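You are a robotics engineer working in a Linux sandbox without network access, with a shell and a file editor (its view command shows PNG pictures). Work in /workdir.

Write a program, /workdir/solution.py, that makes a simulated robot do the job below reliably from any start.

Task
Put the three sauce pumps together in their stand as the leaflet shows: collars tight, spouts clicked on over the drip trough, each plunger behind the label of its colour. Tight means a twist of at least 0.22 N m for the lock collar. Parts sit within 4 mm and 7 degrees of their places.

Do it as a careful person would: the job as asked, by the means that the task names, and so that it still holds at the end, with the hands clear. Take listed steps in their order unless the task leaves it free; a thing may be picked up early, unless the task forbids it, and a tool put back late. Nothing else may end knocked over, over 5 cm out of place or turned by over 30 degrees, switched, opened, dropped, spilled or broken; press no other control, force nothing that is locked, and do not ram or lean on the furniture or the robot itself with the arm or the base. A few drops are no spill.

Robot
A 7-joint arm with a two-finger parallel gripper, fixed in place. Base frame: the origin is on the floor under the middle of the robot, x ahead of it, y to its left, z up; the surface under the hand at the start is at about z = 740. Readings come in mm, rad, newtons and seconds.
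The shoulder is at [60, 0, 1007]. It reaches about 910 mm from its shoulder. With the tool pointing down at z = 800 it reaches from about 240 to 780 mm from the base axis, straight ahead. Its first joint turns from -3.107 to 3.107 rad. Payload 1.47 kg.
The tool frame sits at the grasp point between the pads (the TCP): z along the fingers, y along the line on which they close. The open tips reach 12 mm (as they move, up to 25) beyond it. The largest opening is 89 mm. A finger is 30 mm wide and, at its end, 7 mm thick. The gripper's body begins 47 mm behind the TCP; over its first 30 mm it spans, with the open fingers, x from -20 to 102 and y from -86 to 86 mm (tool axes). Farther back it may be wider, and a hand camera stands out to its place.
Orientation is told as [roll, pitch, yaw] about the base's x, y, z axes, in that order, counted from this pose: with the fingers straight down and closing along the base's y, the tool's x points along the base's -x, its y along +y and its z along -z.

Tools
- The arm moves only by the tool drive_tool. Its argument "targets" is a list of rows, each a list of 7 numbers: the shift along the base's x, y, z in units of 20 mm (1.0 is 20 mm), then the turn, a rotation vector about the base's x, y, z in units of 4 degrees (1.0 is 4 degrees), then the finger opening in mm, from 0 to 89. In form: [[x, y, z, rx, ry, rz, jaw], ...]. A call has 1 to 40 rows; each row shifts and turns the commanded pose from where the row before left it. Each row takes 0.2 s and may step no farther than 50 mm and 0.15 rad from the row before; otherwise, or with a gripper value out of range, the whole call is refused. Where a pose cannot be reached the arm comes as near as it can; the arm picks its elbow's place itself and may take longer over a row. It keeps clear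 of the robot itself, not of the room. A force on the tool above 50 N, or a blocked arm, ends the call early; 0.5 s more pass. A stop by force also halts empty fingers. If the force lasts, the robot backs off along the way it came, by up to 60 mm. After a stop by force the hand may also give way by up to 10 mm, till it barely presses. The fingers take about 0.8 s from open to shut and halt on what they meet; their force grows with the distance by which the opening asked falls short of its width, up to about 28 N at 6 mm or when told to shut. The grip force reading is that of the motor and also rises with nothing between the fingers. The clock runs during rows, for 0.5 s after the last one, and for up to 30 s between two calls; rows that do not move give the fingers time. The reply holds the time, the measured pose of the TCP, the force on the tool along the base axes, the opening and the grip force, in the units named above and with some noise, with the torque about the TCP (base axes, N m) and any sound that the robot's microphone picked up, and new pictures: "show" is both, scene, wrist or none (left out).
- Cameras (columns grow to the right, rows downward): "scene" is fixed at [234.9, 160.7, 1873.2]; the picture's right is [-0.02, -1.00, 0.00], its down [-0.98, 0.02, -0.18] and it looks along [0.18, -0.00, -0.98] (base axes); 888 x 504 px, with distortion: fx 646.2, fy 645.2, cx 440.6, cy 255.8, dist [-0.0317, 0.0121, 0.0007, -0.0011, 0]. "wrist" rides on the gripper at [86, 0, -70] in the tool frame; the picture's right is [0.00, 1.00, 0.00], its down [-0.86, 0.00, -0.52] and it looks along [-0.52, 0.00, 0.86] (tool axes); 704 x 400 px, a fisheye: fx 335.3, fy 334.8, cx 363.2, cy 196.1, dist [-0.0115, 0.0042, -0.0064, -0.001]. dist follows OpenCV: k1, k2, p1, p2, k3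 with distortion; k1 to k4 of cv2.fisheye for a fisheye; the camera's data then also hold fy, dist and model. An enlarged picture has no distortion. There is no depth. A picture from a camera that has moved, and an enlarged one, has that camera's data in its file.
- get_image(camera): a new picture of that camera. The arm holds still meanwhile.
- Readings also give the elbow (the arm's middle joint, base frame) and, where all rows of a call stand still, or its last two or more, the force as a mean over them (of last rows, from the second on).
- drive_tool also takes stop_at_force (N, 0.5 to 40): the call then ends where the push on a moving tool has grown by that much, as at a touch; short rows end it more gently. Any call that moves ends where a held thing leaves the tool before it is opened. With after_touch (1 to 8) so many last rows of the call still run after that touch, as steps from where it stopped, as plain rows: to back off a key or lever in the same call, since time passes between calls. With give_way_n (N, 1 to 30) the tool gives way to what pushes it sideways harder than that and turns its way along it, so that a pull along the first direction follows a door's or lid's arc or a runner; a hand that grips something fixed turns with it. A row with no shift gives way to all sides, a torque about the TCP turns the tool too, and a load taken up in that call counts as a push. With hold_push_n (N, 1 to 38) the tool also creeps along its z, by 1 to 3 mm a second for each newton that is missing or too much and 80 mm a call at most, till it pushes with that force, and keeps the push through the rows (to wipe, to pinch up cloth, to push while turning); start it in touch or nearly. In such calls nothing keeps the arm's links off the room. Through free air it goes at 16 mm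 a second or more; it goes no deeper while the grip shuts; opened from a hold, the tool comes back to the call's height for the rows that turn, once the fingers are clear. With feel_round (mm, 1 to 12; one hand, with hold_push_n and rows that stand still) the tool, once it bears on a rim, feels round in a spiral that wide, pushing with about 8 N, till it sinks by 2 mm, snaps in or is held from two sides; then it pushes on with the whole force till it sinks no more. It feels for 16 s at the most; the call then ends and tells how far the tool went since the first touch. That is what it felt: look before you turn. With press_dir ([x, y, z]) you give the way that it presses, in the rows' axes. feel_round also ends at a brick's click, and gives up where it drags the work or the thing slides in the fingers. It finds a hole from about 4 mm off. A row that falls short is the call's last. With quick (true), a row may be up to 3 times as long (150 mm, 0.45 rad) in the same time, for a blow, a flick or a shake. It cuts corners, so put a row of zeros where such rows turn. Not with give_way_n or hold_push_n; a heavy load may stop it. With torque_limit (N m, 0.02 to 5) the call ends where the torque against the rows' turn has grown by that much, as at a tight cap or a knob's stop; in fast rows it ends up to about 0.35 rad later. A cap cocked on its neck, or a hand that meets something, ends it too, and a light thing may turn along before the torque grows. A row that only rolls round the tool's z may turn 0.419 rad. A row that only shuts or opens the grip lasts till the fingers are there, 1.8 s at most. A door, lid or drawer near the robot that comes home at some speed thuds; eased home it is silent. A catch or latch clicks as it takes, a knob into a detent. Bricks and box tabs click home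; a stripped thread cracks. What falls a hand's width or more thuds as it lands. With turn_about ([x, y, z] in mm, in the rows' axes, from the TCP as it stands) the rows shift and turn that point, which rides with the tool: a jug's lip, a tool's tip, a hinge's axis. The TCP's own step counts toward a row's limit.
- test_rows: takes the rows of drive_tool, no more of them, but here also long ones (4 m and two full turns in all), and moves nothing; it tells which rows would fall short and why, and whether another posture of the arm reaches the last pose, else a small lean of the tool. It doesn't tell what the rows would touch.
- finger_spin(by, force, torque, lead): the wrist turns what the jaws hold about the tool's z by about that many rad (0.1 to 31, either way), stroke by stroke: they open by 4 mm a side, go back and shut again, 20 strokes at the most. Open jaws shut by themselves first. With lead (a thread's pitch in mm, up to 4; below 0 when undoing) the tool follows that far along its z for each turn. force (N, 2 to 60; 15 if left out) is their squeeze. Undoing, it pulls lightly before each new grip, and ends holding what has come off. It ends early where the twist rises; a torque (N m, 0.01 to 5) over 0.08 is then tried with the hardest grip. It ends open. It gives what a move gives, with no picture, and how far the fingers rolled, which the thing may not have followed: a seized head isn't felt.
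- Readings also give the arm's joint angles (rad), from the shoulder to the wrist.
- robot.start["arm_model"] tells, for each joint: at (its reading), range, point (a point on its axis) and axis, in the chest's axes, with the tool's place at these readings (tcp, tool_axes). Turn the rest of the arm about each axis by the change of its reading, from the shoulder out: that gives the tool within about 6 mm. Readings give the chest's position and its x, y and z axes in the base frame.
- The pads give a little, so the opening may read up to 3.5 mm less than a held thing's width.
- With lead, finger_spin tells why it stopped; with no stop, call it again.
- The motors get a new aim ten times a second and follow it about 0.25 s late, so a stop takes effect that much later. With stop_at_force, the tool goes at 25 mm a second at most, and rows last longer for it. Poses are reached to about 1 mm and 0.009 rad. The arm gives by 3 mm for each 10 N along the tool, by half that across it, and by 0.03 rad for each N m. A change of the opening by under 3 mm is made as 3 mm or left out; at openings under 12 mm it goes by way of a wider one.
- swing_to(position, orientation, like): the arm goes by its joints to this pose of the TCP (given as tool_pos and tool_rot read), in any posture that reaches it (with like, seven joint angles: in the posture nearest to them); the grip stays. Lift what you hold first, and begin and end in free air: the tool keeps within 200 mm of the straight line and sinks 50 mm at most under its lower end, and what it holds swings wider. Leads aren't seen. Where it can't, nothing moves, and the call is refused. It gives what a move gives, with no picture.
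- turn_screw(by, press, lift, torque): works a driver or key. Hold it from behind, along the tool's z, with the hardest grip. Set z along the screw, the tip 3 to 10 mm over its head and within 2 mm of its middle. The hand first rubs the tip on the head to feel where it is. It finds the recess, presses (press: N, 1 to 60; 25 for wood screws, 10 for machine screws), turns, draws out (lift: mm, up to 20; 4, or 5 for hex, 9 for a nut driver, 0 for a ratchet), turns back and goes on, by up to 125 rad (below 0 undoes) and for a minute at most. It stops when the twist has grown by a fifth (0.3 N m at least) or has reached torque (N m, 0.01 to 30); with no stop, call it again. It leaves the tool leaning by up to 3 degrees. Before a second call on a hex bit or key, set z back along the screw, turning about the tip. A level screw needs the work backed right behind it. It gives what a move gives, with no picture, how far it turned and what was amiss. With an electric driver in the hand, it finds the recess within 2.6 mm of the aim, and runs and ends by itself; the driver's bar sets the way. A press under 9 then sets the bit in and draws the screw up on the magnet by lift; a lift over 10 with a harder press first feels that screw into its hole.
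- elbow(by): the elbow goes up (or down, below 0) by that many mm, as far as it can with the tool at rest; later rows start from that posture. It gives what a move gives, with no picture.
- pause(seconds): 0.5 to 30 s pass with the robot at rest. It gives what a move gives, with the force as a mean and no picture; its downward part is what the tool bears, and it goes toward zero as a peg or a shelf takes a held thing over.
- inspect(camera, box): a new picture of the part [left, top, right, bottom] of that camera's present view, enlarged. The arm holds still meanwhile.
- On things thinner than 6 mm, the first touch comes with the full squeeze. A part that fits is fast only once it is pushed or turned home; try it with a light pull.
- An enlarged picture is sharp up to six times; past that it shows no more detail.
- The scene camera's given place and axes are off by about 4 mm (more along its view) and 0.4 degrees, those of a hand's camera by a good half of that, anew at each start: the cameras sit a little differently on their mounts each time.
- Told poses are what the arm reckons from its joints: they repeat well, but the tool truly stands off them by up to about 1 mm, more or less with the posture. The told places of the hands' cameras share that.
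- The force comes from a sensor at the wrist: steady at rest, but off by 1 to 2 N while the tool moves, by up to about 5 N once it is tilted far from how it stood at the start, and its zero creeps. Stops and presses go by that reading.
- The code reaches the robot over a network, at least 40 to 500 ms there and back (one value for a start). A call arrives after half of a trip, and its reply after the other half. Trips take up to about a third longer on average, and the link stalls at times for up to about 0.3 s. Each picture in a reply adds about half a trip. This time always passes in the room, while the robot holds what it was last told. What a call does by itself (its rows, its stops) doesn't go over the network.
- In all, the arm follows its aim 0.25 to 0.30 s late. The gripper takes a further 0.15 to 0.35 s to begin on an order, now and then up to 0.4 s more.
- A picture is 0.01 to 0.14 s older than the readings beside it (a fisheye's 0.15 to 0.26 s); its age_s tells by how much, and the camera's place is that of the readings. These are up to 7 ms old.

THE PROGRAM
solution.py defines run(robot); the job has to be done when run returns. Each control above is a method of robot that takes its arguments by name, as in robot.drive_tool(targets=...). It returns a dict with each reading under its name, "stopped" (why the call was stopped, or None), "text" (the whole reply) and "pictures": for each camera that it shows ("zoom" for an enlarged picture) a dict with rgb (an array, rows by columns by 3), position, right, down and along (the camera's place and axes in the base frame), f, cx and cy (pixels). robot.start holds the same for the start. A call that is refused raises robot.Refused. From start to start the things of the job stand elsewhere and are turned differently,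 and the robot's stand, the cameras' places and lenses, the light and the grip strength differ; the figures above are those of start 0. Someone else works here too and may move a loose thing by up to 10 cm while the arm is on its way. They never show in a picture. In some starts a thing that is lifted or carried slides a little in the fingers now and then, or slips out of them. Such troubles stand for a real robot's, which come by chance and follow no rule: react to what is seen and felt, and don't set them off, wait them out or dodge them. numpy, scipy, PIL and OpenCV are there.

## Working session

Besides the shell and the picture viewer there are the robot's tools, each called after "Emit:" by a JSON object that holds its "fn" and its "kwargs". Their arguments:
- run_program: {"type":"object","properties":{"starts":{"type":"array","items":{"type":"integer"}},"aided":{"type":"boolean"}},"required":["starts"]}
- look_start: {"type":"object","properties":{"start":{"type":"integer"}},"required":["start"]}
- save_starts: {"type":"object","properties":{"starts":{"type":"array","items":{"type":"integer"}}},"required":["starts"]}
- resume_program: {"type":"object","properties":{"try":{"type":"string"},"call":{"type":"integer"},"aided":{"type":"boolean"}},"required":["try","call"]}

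Start 0 reads:
t: 0.0
tool_pos: [462.7, -239.4, 1033.6]
tool_rot: [0.0, 0.0, 0.0]
force: [0.0, 0.0, 0.0]
wrist_torque: [0.0, 0.0, 0.0]
grip_width: 88.9
gripper_force: 0.2
joint angles: [-0.532, -0.037, -0.003, 1.89, 0.0, 1.288, 2.606]
elbow: [96.0, -21.0, 1302.0]
chest position: [-0.0, 0.2, 1007.1]
chest axes: [[1.0, -0.0004, 0.0], [0.0004, 1.0, 0.0], [0.0, 0.0, 1.0]]
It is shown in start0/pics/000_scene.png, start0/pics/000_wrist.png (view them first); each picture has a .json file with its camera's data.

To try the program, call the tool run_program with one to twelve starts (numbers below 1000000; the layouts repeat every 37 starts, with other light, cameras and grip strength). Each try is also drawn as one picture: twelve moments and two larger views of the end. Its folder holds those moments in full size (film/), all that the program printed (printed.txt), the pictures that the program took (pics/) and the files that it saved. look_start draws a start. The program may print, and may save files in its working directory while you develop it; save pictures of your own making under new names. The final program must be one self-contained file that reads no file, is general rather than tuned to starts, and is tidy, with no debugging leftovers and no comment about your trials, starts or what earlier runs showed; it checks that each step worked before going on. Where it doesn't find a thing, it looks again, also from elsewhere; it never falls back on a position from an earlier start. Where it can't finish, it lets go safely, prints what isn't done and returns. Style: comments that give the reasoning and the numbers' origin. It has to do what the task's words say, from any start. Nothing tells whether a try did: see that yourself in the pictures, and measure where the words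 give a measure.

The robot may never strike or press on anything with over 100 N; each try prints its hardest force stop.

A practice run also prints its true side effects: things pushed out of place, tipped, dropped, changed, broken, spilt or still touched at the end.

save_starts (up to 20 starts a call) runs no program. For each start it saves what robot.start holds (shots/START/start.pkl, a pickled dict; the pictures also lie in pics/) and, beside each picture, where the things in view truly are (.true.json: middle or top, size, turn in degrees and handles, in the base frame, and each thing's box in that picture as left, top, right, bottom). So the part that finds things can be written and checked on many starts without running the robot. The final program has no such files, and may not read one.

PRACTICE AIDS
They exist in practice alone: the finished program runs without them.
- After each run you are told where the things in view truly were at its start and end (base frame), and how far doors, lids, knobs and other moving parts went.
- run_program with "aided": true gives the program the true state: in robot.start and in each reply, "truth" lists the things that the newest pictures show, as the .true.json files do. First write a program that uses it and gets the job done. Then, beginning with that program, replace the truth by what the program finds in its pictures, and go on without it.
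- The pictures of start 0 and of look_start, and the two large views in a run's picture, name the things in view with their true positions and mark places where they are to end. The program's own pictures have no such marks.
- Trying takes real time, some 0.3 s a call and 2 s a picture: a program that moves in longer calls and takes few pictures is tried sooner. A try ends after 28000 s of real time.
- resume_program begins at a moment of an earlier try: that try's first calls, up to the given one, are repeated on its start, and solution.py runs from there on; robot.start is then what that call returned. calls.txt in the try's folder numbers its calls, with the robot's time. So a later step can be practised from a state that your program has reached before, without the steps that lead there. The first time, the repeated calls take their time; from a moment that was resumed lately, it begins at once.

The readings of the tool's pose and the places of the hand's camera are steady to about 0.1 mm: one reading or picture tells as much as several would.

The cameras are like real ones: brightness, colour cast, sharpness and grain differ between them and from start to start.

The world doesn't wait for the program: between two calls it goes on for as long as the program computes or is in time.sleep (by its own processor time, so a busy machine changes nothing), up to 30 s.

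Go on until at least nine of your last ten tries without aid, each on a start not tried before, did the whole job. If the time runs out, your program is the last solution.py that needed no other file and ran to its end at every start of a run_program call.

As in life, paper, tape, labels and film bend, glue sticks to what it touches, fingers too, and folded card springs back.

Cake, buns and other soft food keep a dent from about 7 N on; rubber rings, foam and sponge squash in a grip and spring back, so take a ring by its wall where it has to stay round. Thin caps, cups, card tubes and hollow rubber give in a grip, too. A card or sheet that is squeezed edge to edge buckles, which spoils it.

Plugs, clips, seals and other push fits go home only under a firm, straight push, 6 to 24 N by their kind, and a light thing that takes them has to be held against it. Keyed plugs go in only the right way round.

```bash
cd /workdir; ls -laR . | head -50; cat start0/pics/*.json; nproc; free -g; python3 -V
```

```text
.:
total 16
drwxr-xr-x  4 agent agent 4096 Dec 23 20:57 .
drwxr-xr-x 22 root  root  4096 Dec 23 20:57 ..
drwxr-xr-x  2 agent agent 4096 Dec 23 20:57 pics
drwxr-xr-x  3 agent agent 4096 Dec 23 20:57 start0

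./pics:
total 8
drwxr-xr-x 2 agent agent 4096 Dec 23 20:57 .
drwxr-xr-x 4 agent agent 4096 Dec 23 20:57 ..

./start0:
total 12
drwxr-xr-x 3 agent agent 4096 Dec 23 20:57 .
drwxr-xr-x 4 agent agent 4096 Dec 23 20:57 ..
drwxr-xr-x 2 agent agent 4096 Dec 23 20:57 pics

./start0/pics:
total 1020
drwxr-xr-x 2 agent agent   4096 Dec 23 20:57 .
drwxr-xr-x 3 agent agent   4096 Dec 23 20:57 ..
-rw-r--r-- 1 agent agent    275 Jan  1  1970 000_scene.json
-rw-r--r-- 1 agent agent 545253 Jan  1  1970 000_scene.png
-rw-r--r-- 1 agent agent    270 Jan  1  1970 000_wrist.json
-rw-r--r-- 1 agent agent 476733 Jan  1  1970 000_wrist.png
{"position": [234.9, 160.7, 1873.2], "right": [-0.0181, -0.9998, 0.0], "down": [-0.983, 0.0178, -0.1828], "along": [0.1828, -0.0033, -0.9832], "f": 646.2, "cx": 440.6, "cy": 255.8, "fy": 645.2, "dist": [-0.0317, 0.0121, 0.0007, -0.0011, 0], "model": "radial", "age_s": 0.046}{"position": [377.8, -238.6, 1105.1], "right": [0.0007, 1.0, 0.0006], "down": [0.8564, -0.001, 0.5164], "along": [0.5164, 0.0002, -0.8564], "f": 335.3, "cx": 363.2, "cy": 196.1, "fy": 334.8, "dist": [-0.0115, 0.0042, -0.0064, -0.001], "model": "fisheye", "age_s": 0.187}2
               total        used        free      shared  buff/cache   available
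Mem:               3           0           3           0           0           3
Swap:              0           0           0
Python 3.13.15
```

View /workdir/start0/pics/000_scene.png

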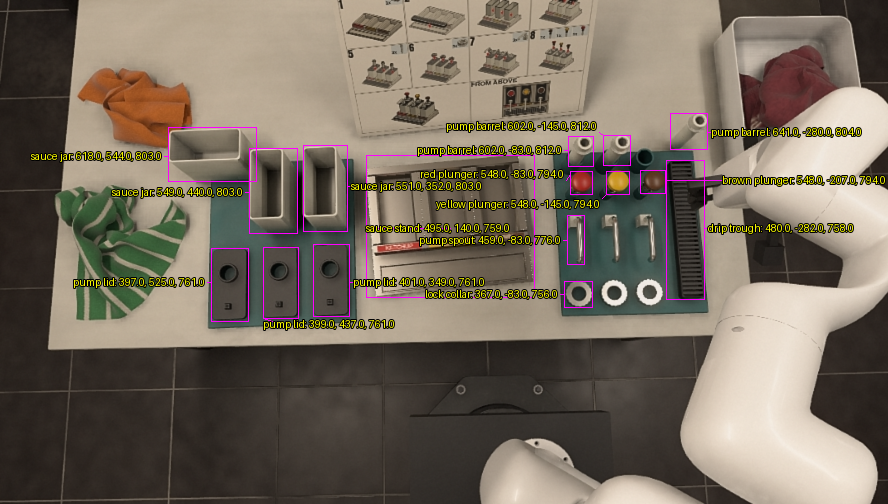

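View /workdir/start0/pics/000_wrist.png

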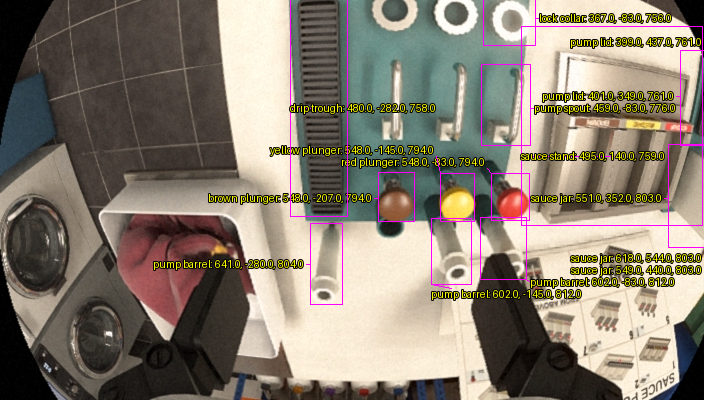

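Emit:
{"fn": "save_starts", "kwargs": {"starts": [0,1,2,3,4,5,6,7,8,9,10,11,12,13,14,15,16,17,18,19]}}

```text
shots/0: start.pkl, pics/000_scene.true.json, pics/000_wrist.true.json
shots/1: start.pkl, pics/000_scene.true.json, pics/000_wrist.true.json
shots/2: start.pkl, pics/000_scene.true.json, pics/000_wrist.true.json
shots/3: start.pkl, pics/000_scene.true.json, pics/000_wrist.true.json
shots/4: start.pkl, pics/000_scene.true.json, pics/000_wrist.true.json
shots/5: start.pkl, pics/000_scene.true.json, pics/000_wrist.true.json
shots/6: start.pkl, pics/000_scene.true.json, pics/000_wrist.true.json
shots/7: start.pkl, pics/000_scene.true.json, pics/000_wrist.true.json
shots/8: start.pkl, pics/000_scene.true.json, pics/000_wrist.true.json
shots/9: start.pkl, pics/000_scene.true.json, pics/000_wrist.true.json
shots/10: start.pkl, pics/000_scene.true.json, pics/000_wrist.true.json
shots/11: start.pkl, pics/000_scene.true.json, pics/000_wrist.true.json
shots/12: start.pkl, pics/000_scene.true.json, pics/000_wrist.true.json
shots/13: start.pkl, pics/000_scene.true.json, pics/000_wrist.true.json
shots/14: start.pkl, pics/000_scene.true.json, pics/000_wrist.true.json
shots/15: start.pkl, pics/000_scene.true.json, pics/000_wrist.true.json
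shots/16: start.pkl, pics/000_scene.true.json, pics/000_wrist.true.json
shots/17: start.pkl, pics/000_scene.true.json, pics/000_wrist.true.json
shots/18: start.pkl, pics/000_scene.true.json, pics/000_wrist.true.json
shots/19: start.pkl, pics/000_scene.true.json, pics/000_wrist.true.json
```

Emit:
{"fn": "look_start", "kwargs": {"start": 1}}

```text
t: 0.0
tool_pos: [161.8, 359.3, 1006.7]
tool_rot: [0.0, 0.0, 0.0]
force: [0.0, 0.0, 0.0]
wrist_torque: [0.0, 0.0, 0.0]
grip_width: 88.9
gripper_force: 0.1
joint angles: [1.26, -0.349, 0.031, 2.276, 0.012, 1.215, -1.857]
elbow: [42.9, -48.2, 1300.0]
chest position: [-0.0, -0.1, 1007.0]
chest axes: [[1.0, 0.0002, 0.0], [-0.0002, 1.0, 0.0], [0.0, 0.0, 1.0]]
pictures: runs/002_start1/pics/000_scene.png, runs/002_start1/pics/000_wrist.png
```

```bash
cd /workdir; cat shots/0/pics/000_scene.true.json; echo; cat shots/0/pics/000_wrist.true.json; echo; python3 -c "
import pickle
d=pickle.load(open('shots/0/start.pkl','rb'))
for k,v in d.items():
    if k=='pictures':
        for c,p in v.items(): print(c,{a:(b if a!='rgb' else b.shape) for a,b in p.items()})
    else: print(k,v)
"; ls -R shots/0; pip list 2>/dev/null; which gcc g++ cc
```

```text
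{"time_s": 0.0, "things": [{"name": "sauce stand", "centre": [495.0, 140.0, 759.0], "size": [280.0, 226.0, 38.0], "yaw": -86.0, "tilt": 0, "foot_top_z": [740.0, 778.0], "box": [366, 155, 534, 297]}, {"name": "sauce jar", "centre": [618.0, 544.0, 803.0], "size": [56.0, 120.0, 110.0], "yaw": 1.0, "tilt": 0, "foot_top_z": [748.0, 858.0], "box": [168, 127, 256, 181]}, {"name": "sauce jar", "centre": [549.0, 440.0, 803.0], "size": [56.0, 120.0, 110.0], "yaw": -89.0, "tilt": 0, "foot_top_z": [748.0, 858.0], "box": [249, 148, 297, 233]}, {"name": "sauce jar", "centre": [551.0, 352.0, 803.0], "size": [56.0, 120.0, 110.0], "yaw": -89.0, "tilt": 0, "foot_top_z": [748.0, 858.0], "box": [303, 145, 347, 231]}, {"name": "pump lid", "centre": [399.0, 437.0, 761.0], "size": [60.0, 124.0, 27.0], "yaw": -89.0, "tilt": 0, "foot_top_z": [748.0, 775.0], "box": [263, 247, 298, 318]}, {"name": "pump lid", "centre": [397.0, 525.0, 761.0], "size": [60.0, 124.0, 27.0], "yaw": -89.0, "tilt": 0, "foot_top_z": [748.0, 775.0], "box": [211, 248, 248, 321]}, {"name": "pump barrel", "centre": [602.0, -83.0, 812.0], "size": [32.0, 32.0, 129.0], "yaw": -90.0, "tilt": 0, "foot_top_z": [748.0, 877.0], "box": [568, 136, 593, 166]}, {"name": "red plunger", "centre": [548.0, -83.0, 794.0], "size": [34.0, 33.0, 93.0], "yaw": -90.0, "tilt": 0, "foot_top_z": [748.0, 841.0], "box": [570, 171, 592, 194]}, {"name": "pump barrel", "centre": [602.0, -145.0, 812.0], "size": [32.0, 32.0, 129.0], "yaw": -90.0, "tilt": 0, "foot_top_z": [748.0, 877.0], "box": [603, 135, 630, 165]}, {"name": "yellow plunger", "centre": [548.0, -145.0, 794.0], "size": [34.0, 33.0, 93.0], "yaw": -90.0, "tilt": 0, "foot_top_z": [748.0, 841.0], "box": [606, 171, 629, 194]}, {"name": "pump lid", "centre": [401.0, 349.0, 761.0], "size": [60.0, 124.0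, 27.0], "yaw": -89.0, "tilt": 0, "foot_top_z": [748.0, 775.0], "box": [313, 244, 349, 316]}, {"name": "pump barrel", "centre": [641.0, -280.0, 804.0], "size": [32.0, 32.0, 129.0], "yaw": -95.0, "tilt": 0, "foot_top_z": [740.0, 869.0], "box": [670, 113, 707, 149]}, {"name": "brown plunger", "centre": [548.0, -207.0, 794.0], "size": [34.0, 33.0, 93.0], "yaw": -90.0, "tilt": 0, "foot_top_z": [748.0, 841.0], "box": [640, 170, 665, 193]}, {"name": "drip trough", "centre": [480.0, -282.0, 758.0], "size": [250.0, 40.0, 20.0], "yaw": 0.0, "tilt": 0, "foot_top_z": [748.0, 768.0], "box": [666, 160, 704, 299]}, {"name": "lock collar", "centre": [367.0, -83.0, 756.0], "size": [46.0, 46.0, 16.0], "yaw": -90.0, "tilt": 0, "foot_top_z": [748.0, 764.0], "box": [564, 281, 592, 307]}, {"name": "pump spout", "centre": [459.0, -83.0, 776.0], "size": [20.0, 89.0, 59.0], "yaw": -90.0, "tilt": 3, "foot_top_z": [744.0, 808.0], "box": [567, 215, 584, 264]}]}
{"time_s": 0.0, "things": [{"name": "sauce stand", "centre": [495.0, 140.0, 759.0], "size": [280.0, 226.0, 38.0], "yaw": -86.0, "tilt": 0, "foot_top_z": [740.0, 778.0], "box": [521, 26, 702, 225]}, {"name": "sauce jar", "centre": [618.0, 544.0, 803.0], "size": [56.0, 120.0, 110.0], "yaw": 1.0, "tilt": 0, "foot_top_z": [748.0, 858.0], "box": [715, 228, 733, 252]}, {"name": "sauce jar", "centre": [549.0, 440.0, 803.0], "size": [56.0, 120.0, 110.0], "yaw": -89.0, "tilt": 0, "foot_top_z": [748.0, 858.0], "box": [708, 150, 733, 239]}, {"name": "sauce jar", "centre": [551.0, 352.0, 803.0], "size": [56.0, 120.0, 110.0], "yaw": -89.0, "tilt": 0, "foot_top_z": [748.0, 858.0], "box": [668, 144, 733, 247]}, {"name": "pump lid", "centre": [399.0, 437.0, 761.0], "size": [60.0, 124.0, 27.0], "yaw": -89.0, "tilt": 0, "foot_top_z": [748.0, 775.0], "box": [707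, 83, 732, 144]}, {"name": "pump lid", "centre": [397.0, 525.0, 761.0], "size": [60.0, 124.0, 27.0], "yaw": -89.0, "tilt": 0, "foot_top_z": [748.0, 775.0]}, {"name": "pump barrel", "centre": [602.0, -83.0, 812.0], "size": [32.0, 32.0, 129.0], "yaw": -90.0, "tilt": 0, "foot_top_z": [748.0, 877.0], "box": [480, 217, 526, 279]}, {"name": "red plunger", "centre": [548.0, -83.0, 794.0], "size": [34.0, 33.0, 93.0], "yaw": -90.0, "tilt": 0, "foot_top_z": [748.0, 841.0], "box": [491, 173, 529, 220]}, {"name": "pump barrel", "centre": [602.0, -145.0, 812.0], "size": [32.0, 32.0, 129.0], "yaw": -90.0, "tilt": 0, "foot_top_z": [748.0, 877.0], "box": [431, 218, 471, 284]}, {"name": "yellow plunger", "centre": [548.0, -145.0, 794.0], "size": [34.0, 33.0, 93.0], "yaw": -90.0, "tilt": 0, "foot_top_z": [748.0, 841.0], "box": [440, 173, 474, 221]}, {"name": "pump lid", "centre": [401.0, 349.0, 761.0], "size": [60.0, 124.0, 27.0], "yaw": -89.0, "tilt": 0, "foot_top_z": [748.0, 775.0], "box": [680, 50, 732, 145]}, {"name": "pump barrel", "centre": [641.0, -280.0, 804.0], "size": [32.0, 32.0, 129.0], "yaw": -95.0, "tilt": 0, "foot_top_z": [740.0, 869.0], "box": [310, 223, 342, 304]}, {"name": "brown plunger", "centre": [548.0, -207.0, 794.0], "size": [34.0, 33.0, 93.0], "yaw": -90.0, "tilt": 0, "foot_top_z": [748.0, 841.0], "box": [378, 172, 414, 221]}, {"name": "drip trough", "centre": [480.0, -282.0, 758.0], "size": [250.0, 40.0, 20.0], "yaw": 0.0, "tilt": 0, "foot_top_z": [748.0, 768.0], "box": [290, -3, 347, 216]}, {"name": "lock collar", "centre": [367.0, -83.0, 756.0], "size": [46.0, 46.0, 16.0], "yaw": -90.0, "tilt": 0, "foot_top_z": [748.0, 764.0], "box": [483, -4, 535, 45]}, {"name": "pump spout", "centre": [459.0, -83.0, 776.0], "size": [20.0, 89.0, 59.0], "yaw": -90.0, "tilt": 3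, "foot_top_z": [744.0, 808.0], "box": [481, 64, 530, 145]}]}
stopped None
text t: 0.0
tool_pos: [462.7, -239.4, 1033.6]
tool_rot: [0.0, 0.0, 0.0]
force: [0.0, 0.0, 0.0]
wrist_torque: [0.0, 0.0, 0.0]
grip_width: 88.9
gripper_force: 0.2
joint angles: [-0.532, -0.037, -0.003, 1.89, 0.0, 1.288, 2.606]
elbow: [96.0, -21.0, 1302.0]
chest position: [-0.0, 0.2, 1007.1]
chest axes: [[1.0, -0.0004, 0.0], [0.0004, 1.0, 0.0], [0.0, 0.0, 1.0]]
t 0.0
tool_pos [462.7, -239.4, 1033.6]
tool_rot [0.0, 0.0, 0.0]
force [0.0, 0.0, 0.0]
wrist_torque [0.0, 0.0, 0.0]
grip_width 88.9
gripper_force 0.2
joint angles [-0.532, -0.037, -0.003, 1.89, 0.0, 1.288, 2.606]
elbow [96.0, -21.0, 1302.0]
chest position [-0.0, 0.2, 1007.1]
chest axes [[1.0, -0.0004, 0.0], [0.0004, 1.0, 0.0], [0.0, 0.0, 1.0]]
scene {'position': array([ 234.9,  160.7, 1873.2]), 'right': array([-0.0181, -0.9998,  0.    ]), 'down': array([-0.983 ,  0.0178, -0.1828]), 'along': array([ 0.1828, -0.0033, -0.9832]), 'f': 646.2, 'cx': 440.6, 'cy': 255.8, 'fy': 645.2, 'dist': array([-0.0317,  0.0121,  0.0007, -0.0011,  0.    ]), 'model': 'radial', 'age_s': 0.046, 'rgb': (504, 888, 3)}
wrist {'position': array([ 377.8, -238.6, 1105.1]), 'right': array([7.e-04, 1.e+00, 6.e-04]), 'down': array([ 0.8564, -0.001 ,  0.5164]), 'along': array([ 5.164e-01,  2.000e-04, -8.564e-01]), 'f': 335.3, 'cx': 363.2, 'cy': 196.1, 'fy': 334.8, 'dist': array([-0.0115,  0.0042, -0.0064, -0.001 ]), 'model': 'fisheye', 'age_s': 0.187, 'rgb': (400, 704, 3)}
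arm_model {'at': [-0.53163, -0.03595, -0.00419, 1.89002, -0.00017, 1.28788, 2.6063], 'range': [[-3.05433, 3.05433], [-2.02458, 2.05949], [-3.05433, 3.05433], [-0.05236, 3.15905], [-3.05433, 3.05433], [-1.65806, 3.10669], [-3.05433, 3.05433]], 'point': [[60.0, 0.0, 0.0], [60.0, 0.0, 0.0], [50.9, 5.3, 292.8], [96.0, -21.4, 294.7], [397.4, -200.4, 273.4], [397.4, -200.4, 273.4], [462.7, -239.2, 176.4]], 'axis': [[0.0, 0.0, 1.0], [0.507, 0.862, 0.0], [-0.031, 0.0182, 0.9994], [0.5106, 0.8598, 0.0002], [0.8256, -0.4902, -0.2794], [0.5105, 0.8599, -0.0001], [-0.0003, 0.0, -1.0]], 'slides': [False, False, False, False, False, False, False], 'tcp': [462.7, -239.2, 26.6], 'tool_axes': [[-1.0, 0.0004, 0.0003], [0.0004, 1.0, 0.0], [-0.0003, 0.0, -1.0]]}
shots/0:
pics
start.pkl

shots/0/pics:
000_scene.json
000_scene.png
000_scene.true.json
000_wrist.json
000_wrist.png
000_wrist.true.jsonwhich: no gcc in (/usr/local/sbin:/usr/local/bin:/usr/sbin:/usr/bin:/sbin:/bin)
which: no g++ in (/usr/local/sbin:/usr/local/bin:/usr/sbin:/usr/bin:/sbin:/bin)
which: no cc in (/usr/local/sbin:/usr/local/bin:/usr/sbin:/usr/bin:/sbin:/bin)
```

View /workdir/runs/002_start1/pics/000_scene.png

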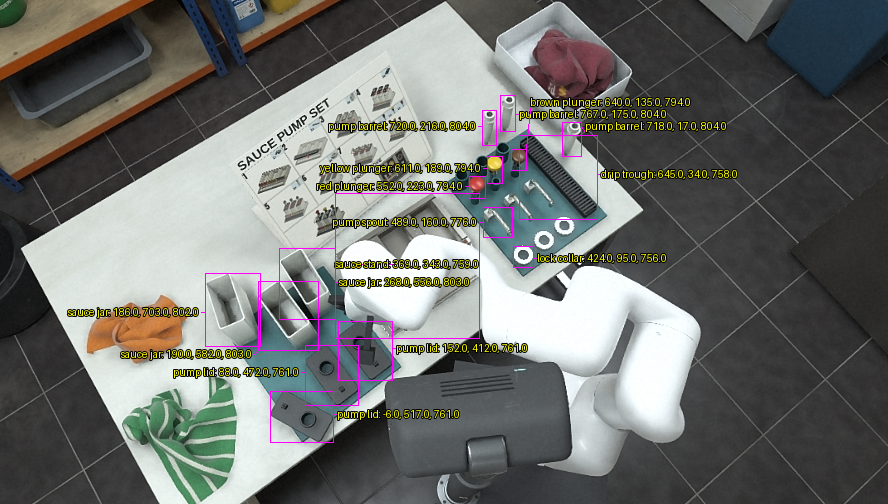

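Emit:
{"fn": "save_starts", "kwargs": {"starts": [20,21,22,23,24,25,26,27,28,29,30,31,32,33,34,35,36]}}

```text
shots/20: start.pkl, pics/000_scene.true.json, pics/000_wrist.true.json
shots/21: start.pkl, pics/000_scene.true.json, pics/000_wrist.true.json
shots/22: start.pkl, pics/000_scene.true.json, pics/000_wrist.true.json
shots/23: start.pkl, pics/000_scene.true.json, pics/000_wrist.true.json
shots/24: start.pkl, pics/000_scene.true.json, pics/000_wrist.true.json
shots/25: start.pkl, pics/000_scene.true.json, pics/000_wrist.true.json
shots/26: start.pkl, pics/000_scene.true.json, pics/000_wrist.true.json
shots/27: start.pkl, pics/000_scene.true.json, pics/000_wrist.true.json
shots/28: start.pkl, pics/000_scene.true.json, pics/000_wrist.true.json
shots/29: start.pkl, pics/000_scene.true.json, pics/000_wrist.true.json
shots/30: start.pkl, pics/000_scene.true.json, pics/000_wrist.true.json
shots/31: start.pkl, pics/000_scene.true.json, pics/000_wrist.true.json
shots/32: start.pkl, pics/000_scene.true.json, pics/000_wrist.true.json
shots/33: start.pkl, pics/000_scene.true.json, pics/000_wrist.true.json
shots/34: start.pkl, pics/000_scene.true.json, pics/000_wrist.true.json
shots/35: start.pkl, pics/000_scene.true.json, pics/000_wrist.true.json
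shots/36: start.pkl, pics/000_scene.true.json, pics/000_wrist.true.json
```

```bash
cd /workdir; mkdir -p tmp; cat > tmp/mont.py <<'E'
import sys,cv2,numpy as np
def mont(files,out,cols=3,w=600,labels=None):
    ims=[]
    for i,f in enumerate(files):
        im=cv2.imread(f) if isinstance(f,str) else f
        h=int(im.shape[0]*w/im.shape[1]); im=cv2.resize(im,(w,h),interpolation=cv2.INTER_AREA if w<im.shape[1] else cv2.INTER_CUBIC)
        if labels: cv2.putText(im,str(labels[i]),(5,20),0,0.7,(0,255,255),2)
        ims.append(im)
    H=max(i.shape[0] for i in ims)
    rows=(len(ims)+cols-1)//cols
    M=np.zeros((rows*H,cols*w,3),np.uint8)
    for i,im in enumerate(ims):
        M[(i//cols)*H:(i//cols)*H+im.shape[0],(i%cols)*w:(i%cols+1)*w]=im
    cv2.imwrite(out,M)
if __name__=='__main__':
    mont(sys.argv[4:],sys.argv[1],int(sys.argv[2]),int(sys.argv[3]),labels=[f.split('/')[-1][:12] for f in sys.argv[4:]])
E
python3 -c "
import sys; sys.path.insert(0,'tmp')
from mont import mont
mont([f'shots/{i}/pics/000_scene.png' for i in range(2,14)],'tmp/m1.png',3,640,list(range(2,14)))
"
```

```text
(no output)
```

View /workdir/tmp/m1.png

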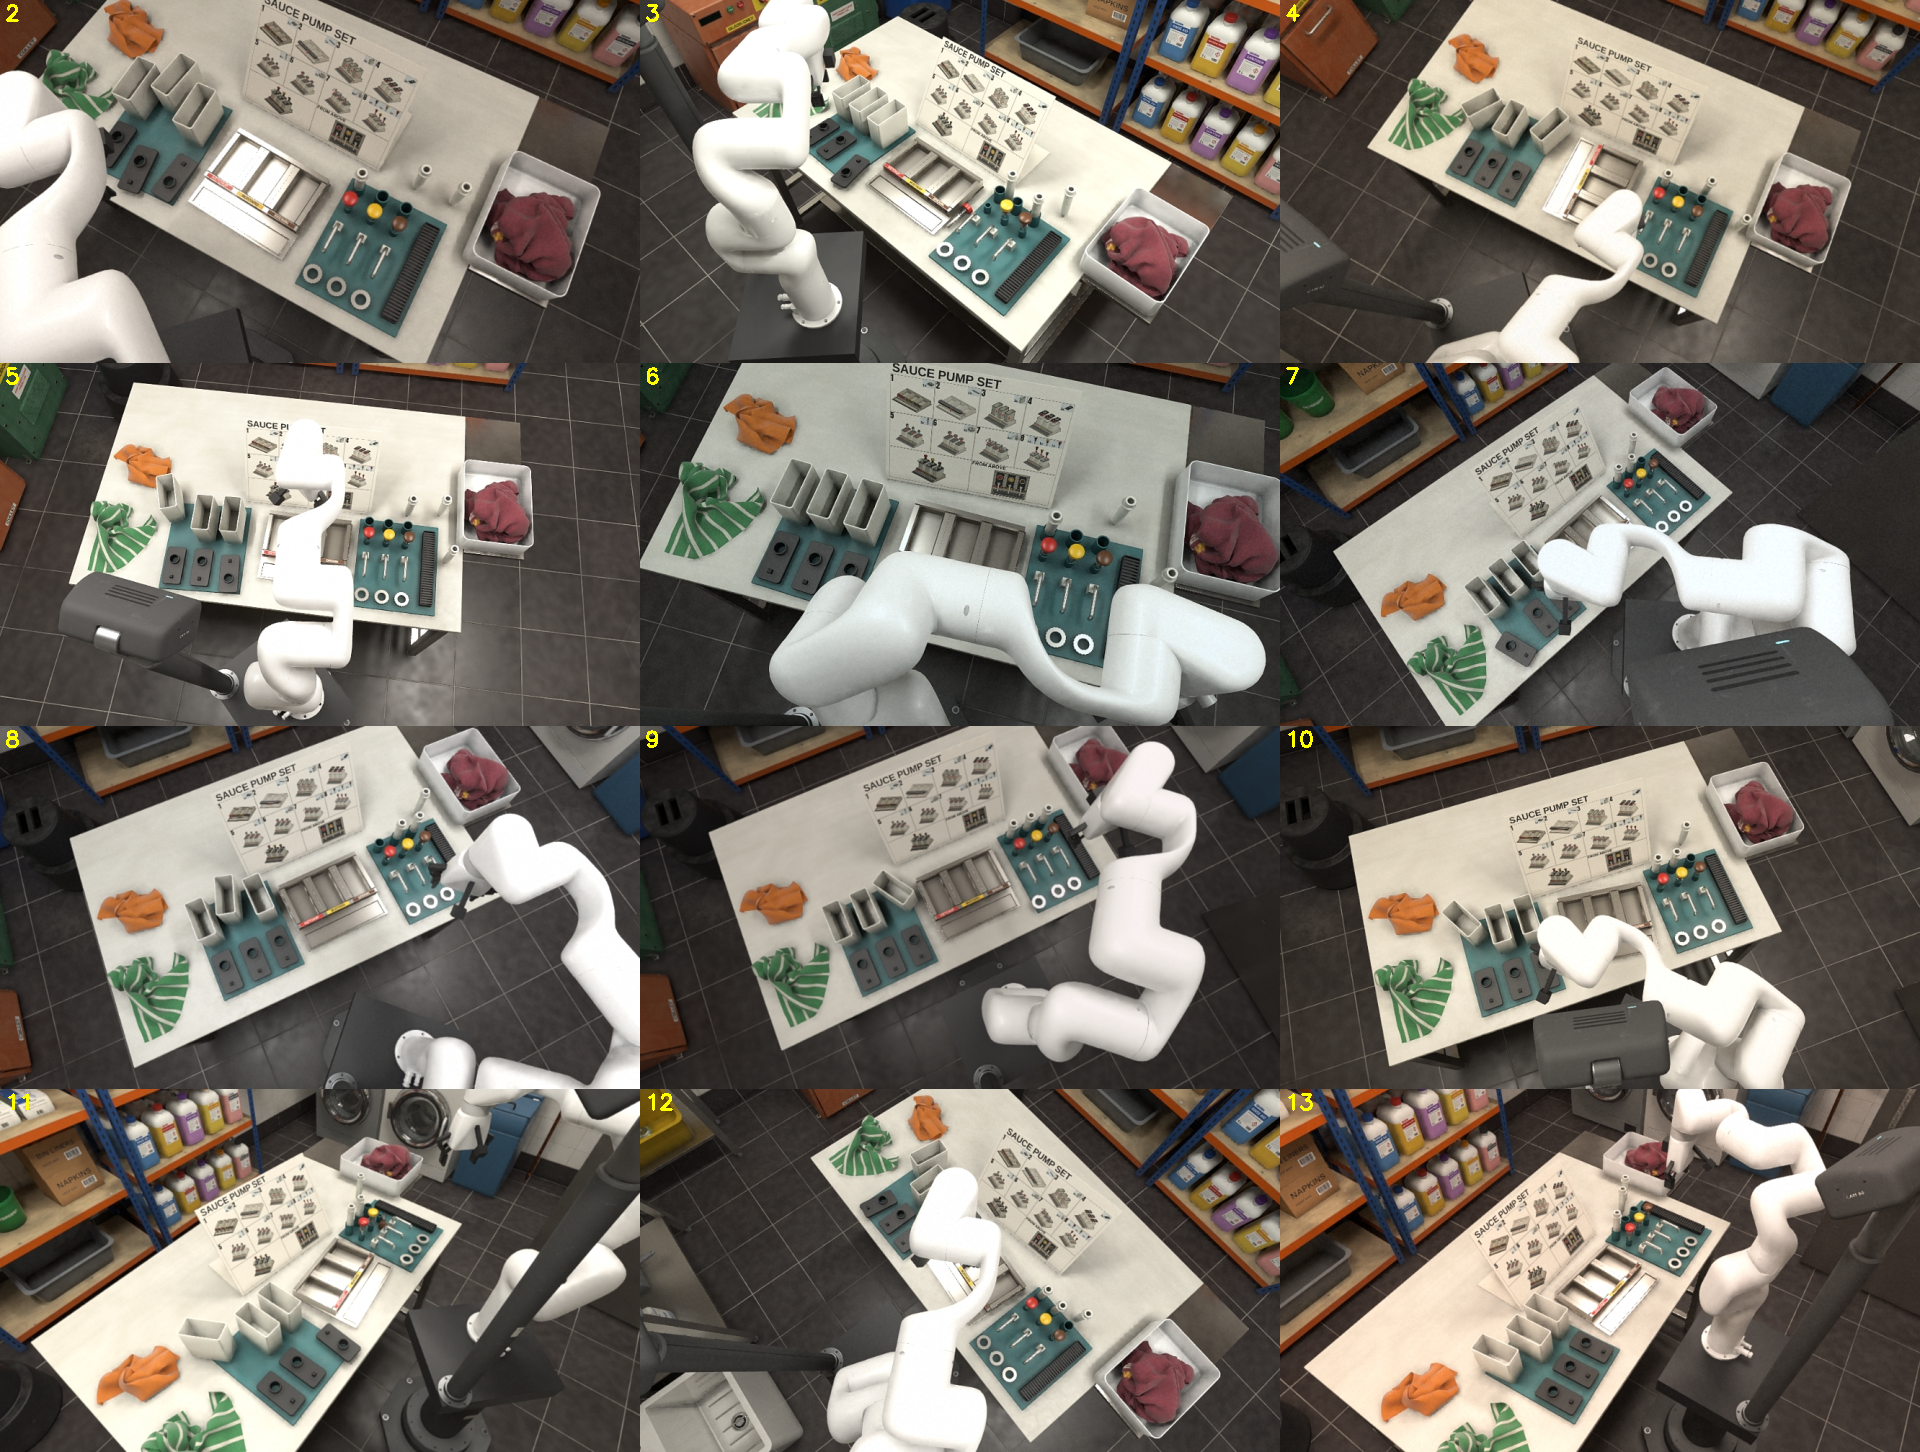

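```bash
cd /workdir; python3 -c "
import sys; sys.path.insert(0,'tmp')
from mont import mont
mont([f'shots/{i}/pics/000_scene.png' for i in range(14,26)],'tmp/m1.png',3,640,list(range(14,26)))
mont([f'shots/{i}/pics/000_scene.png' for i in range(26,37)],'tmp/m2.png',3,640,list(range(26,37)))
"
```

```text
(no output)
```

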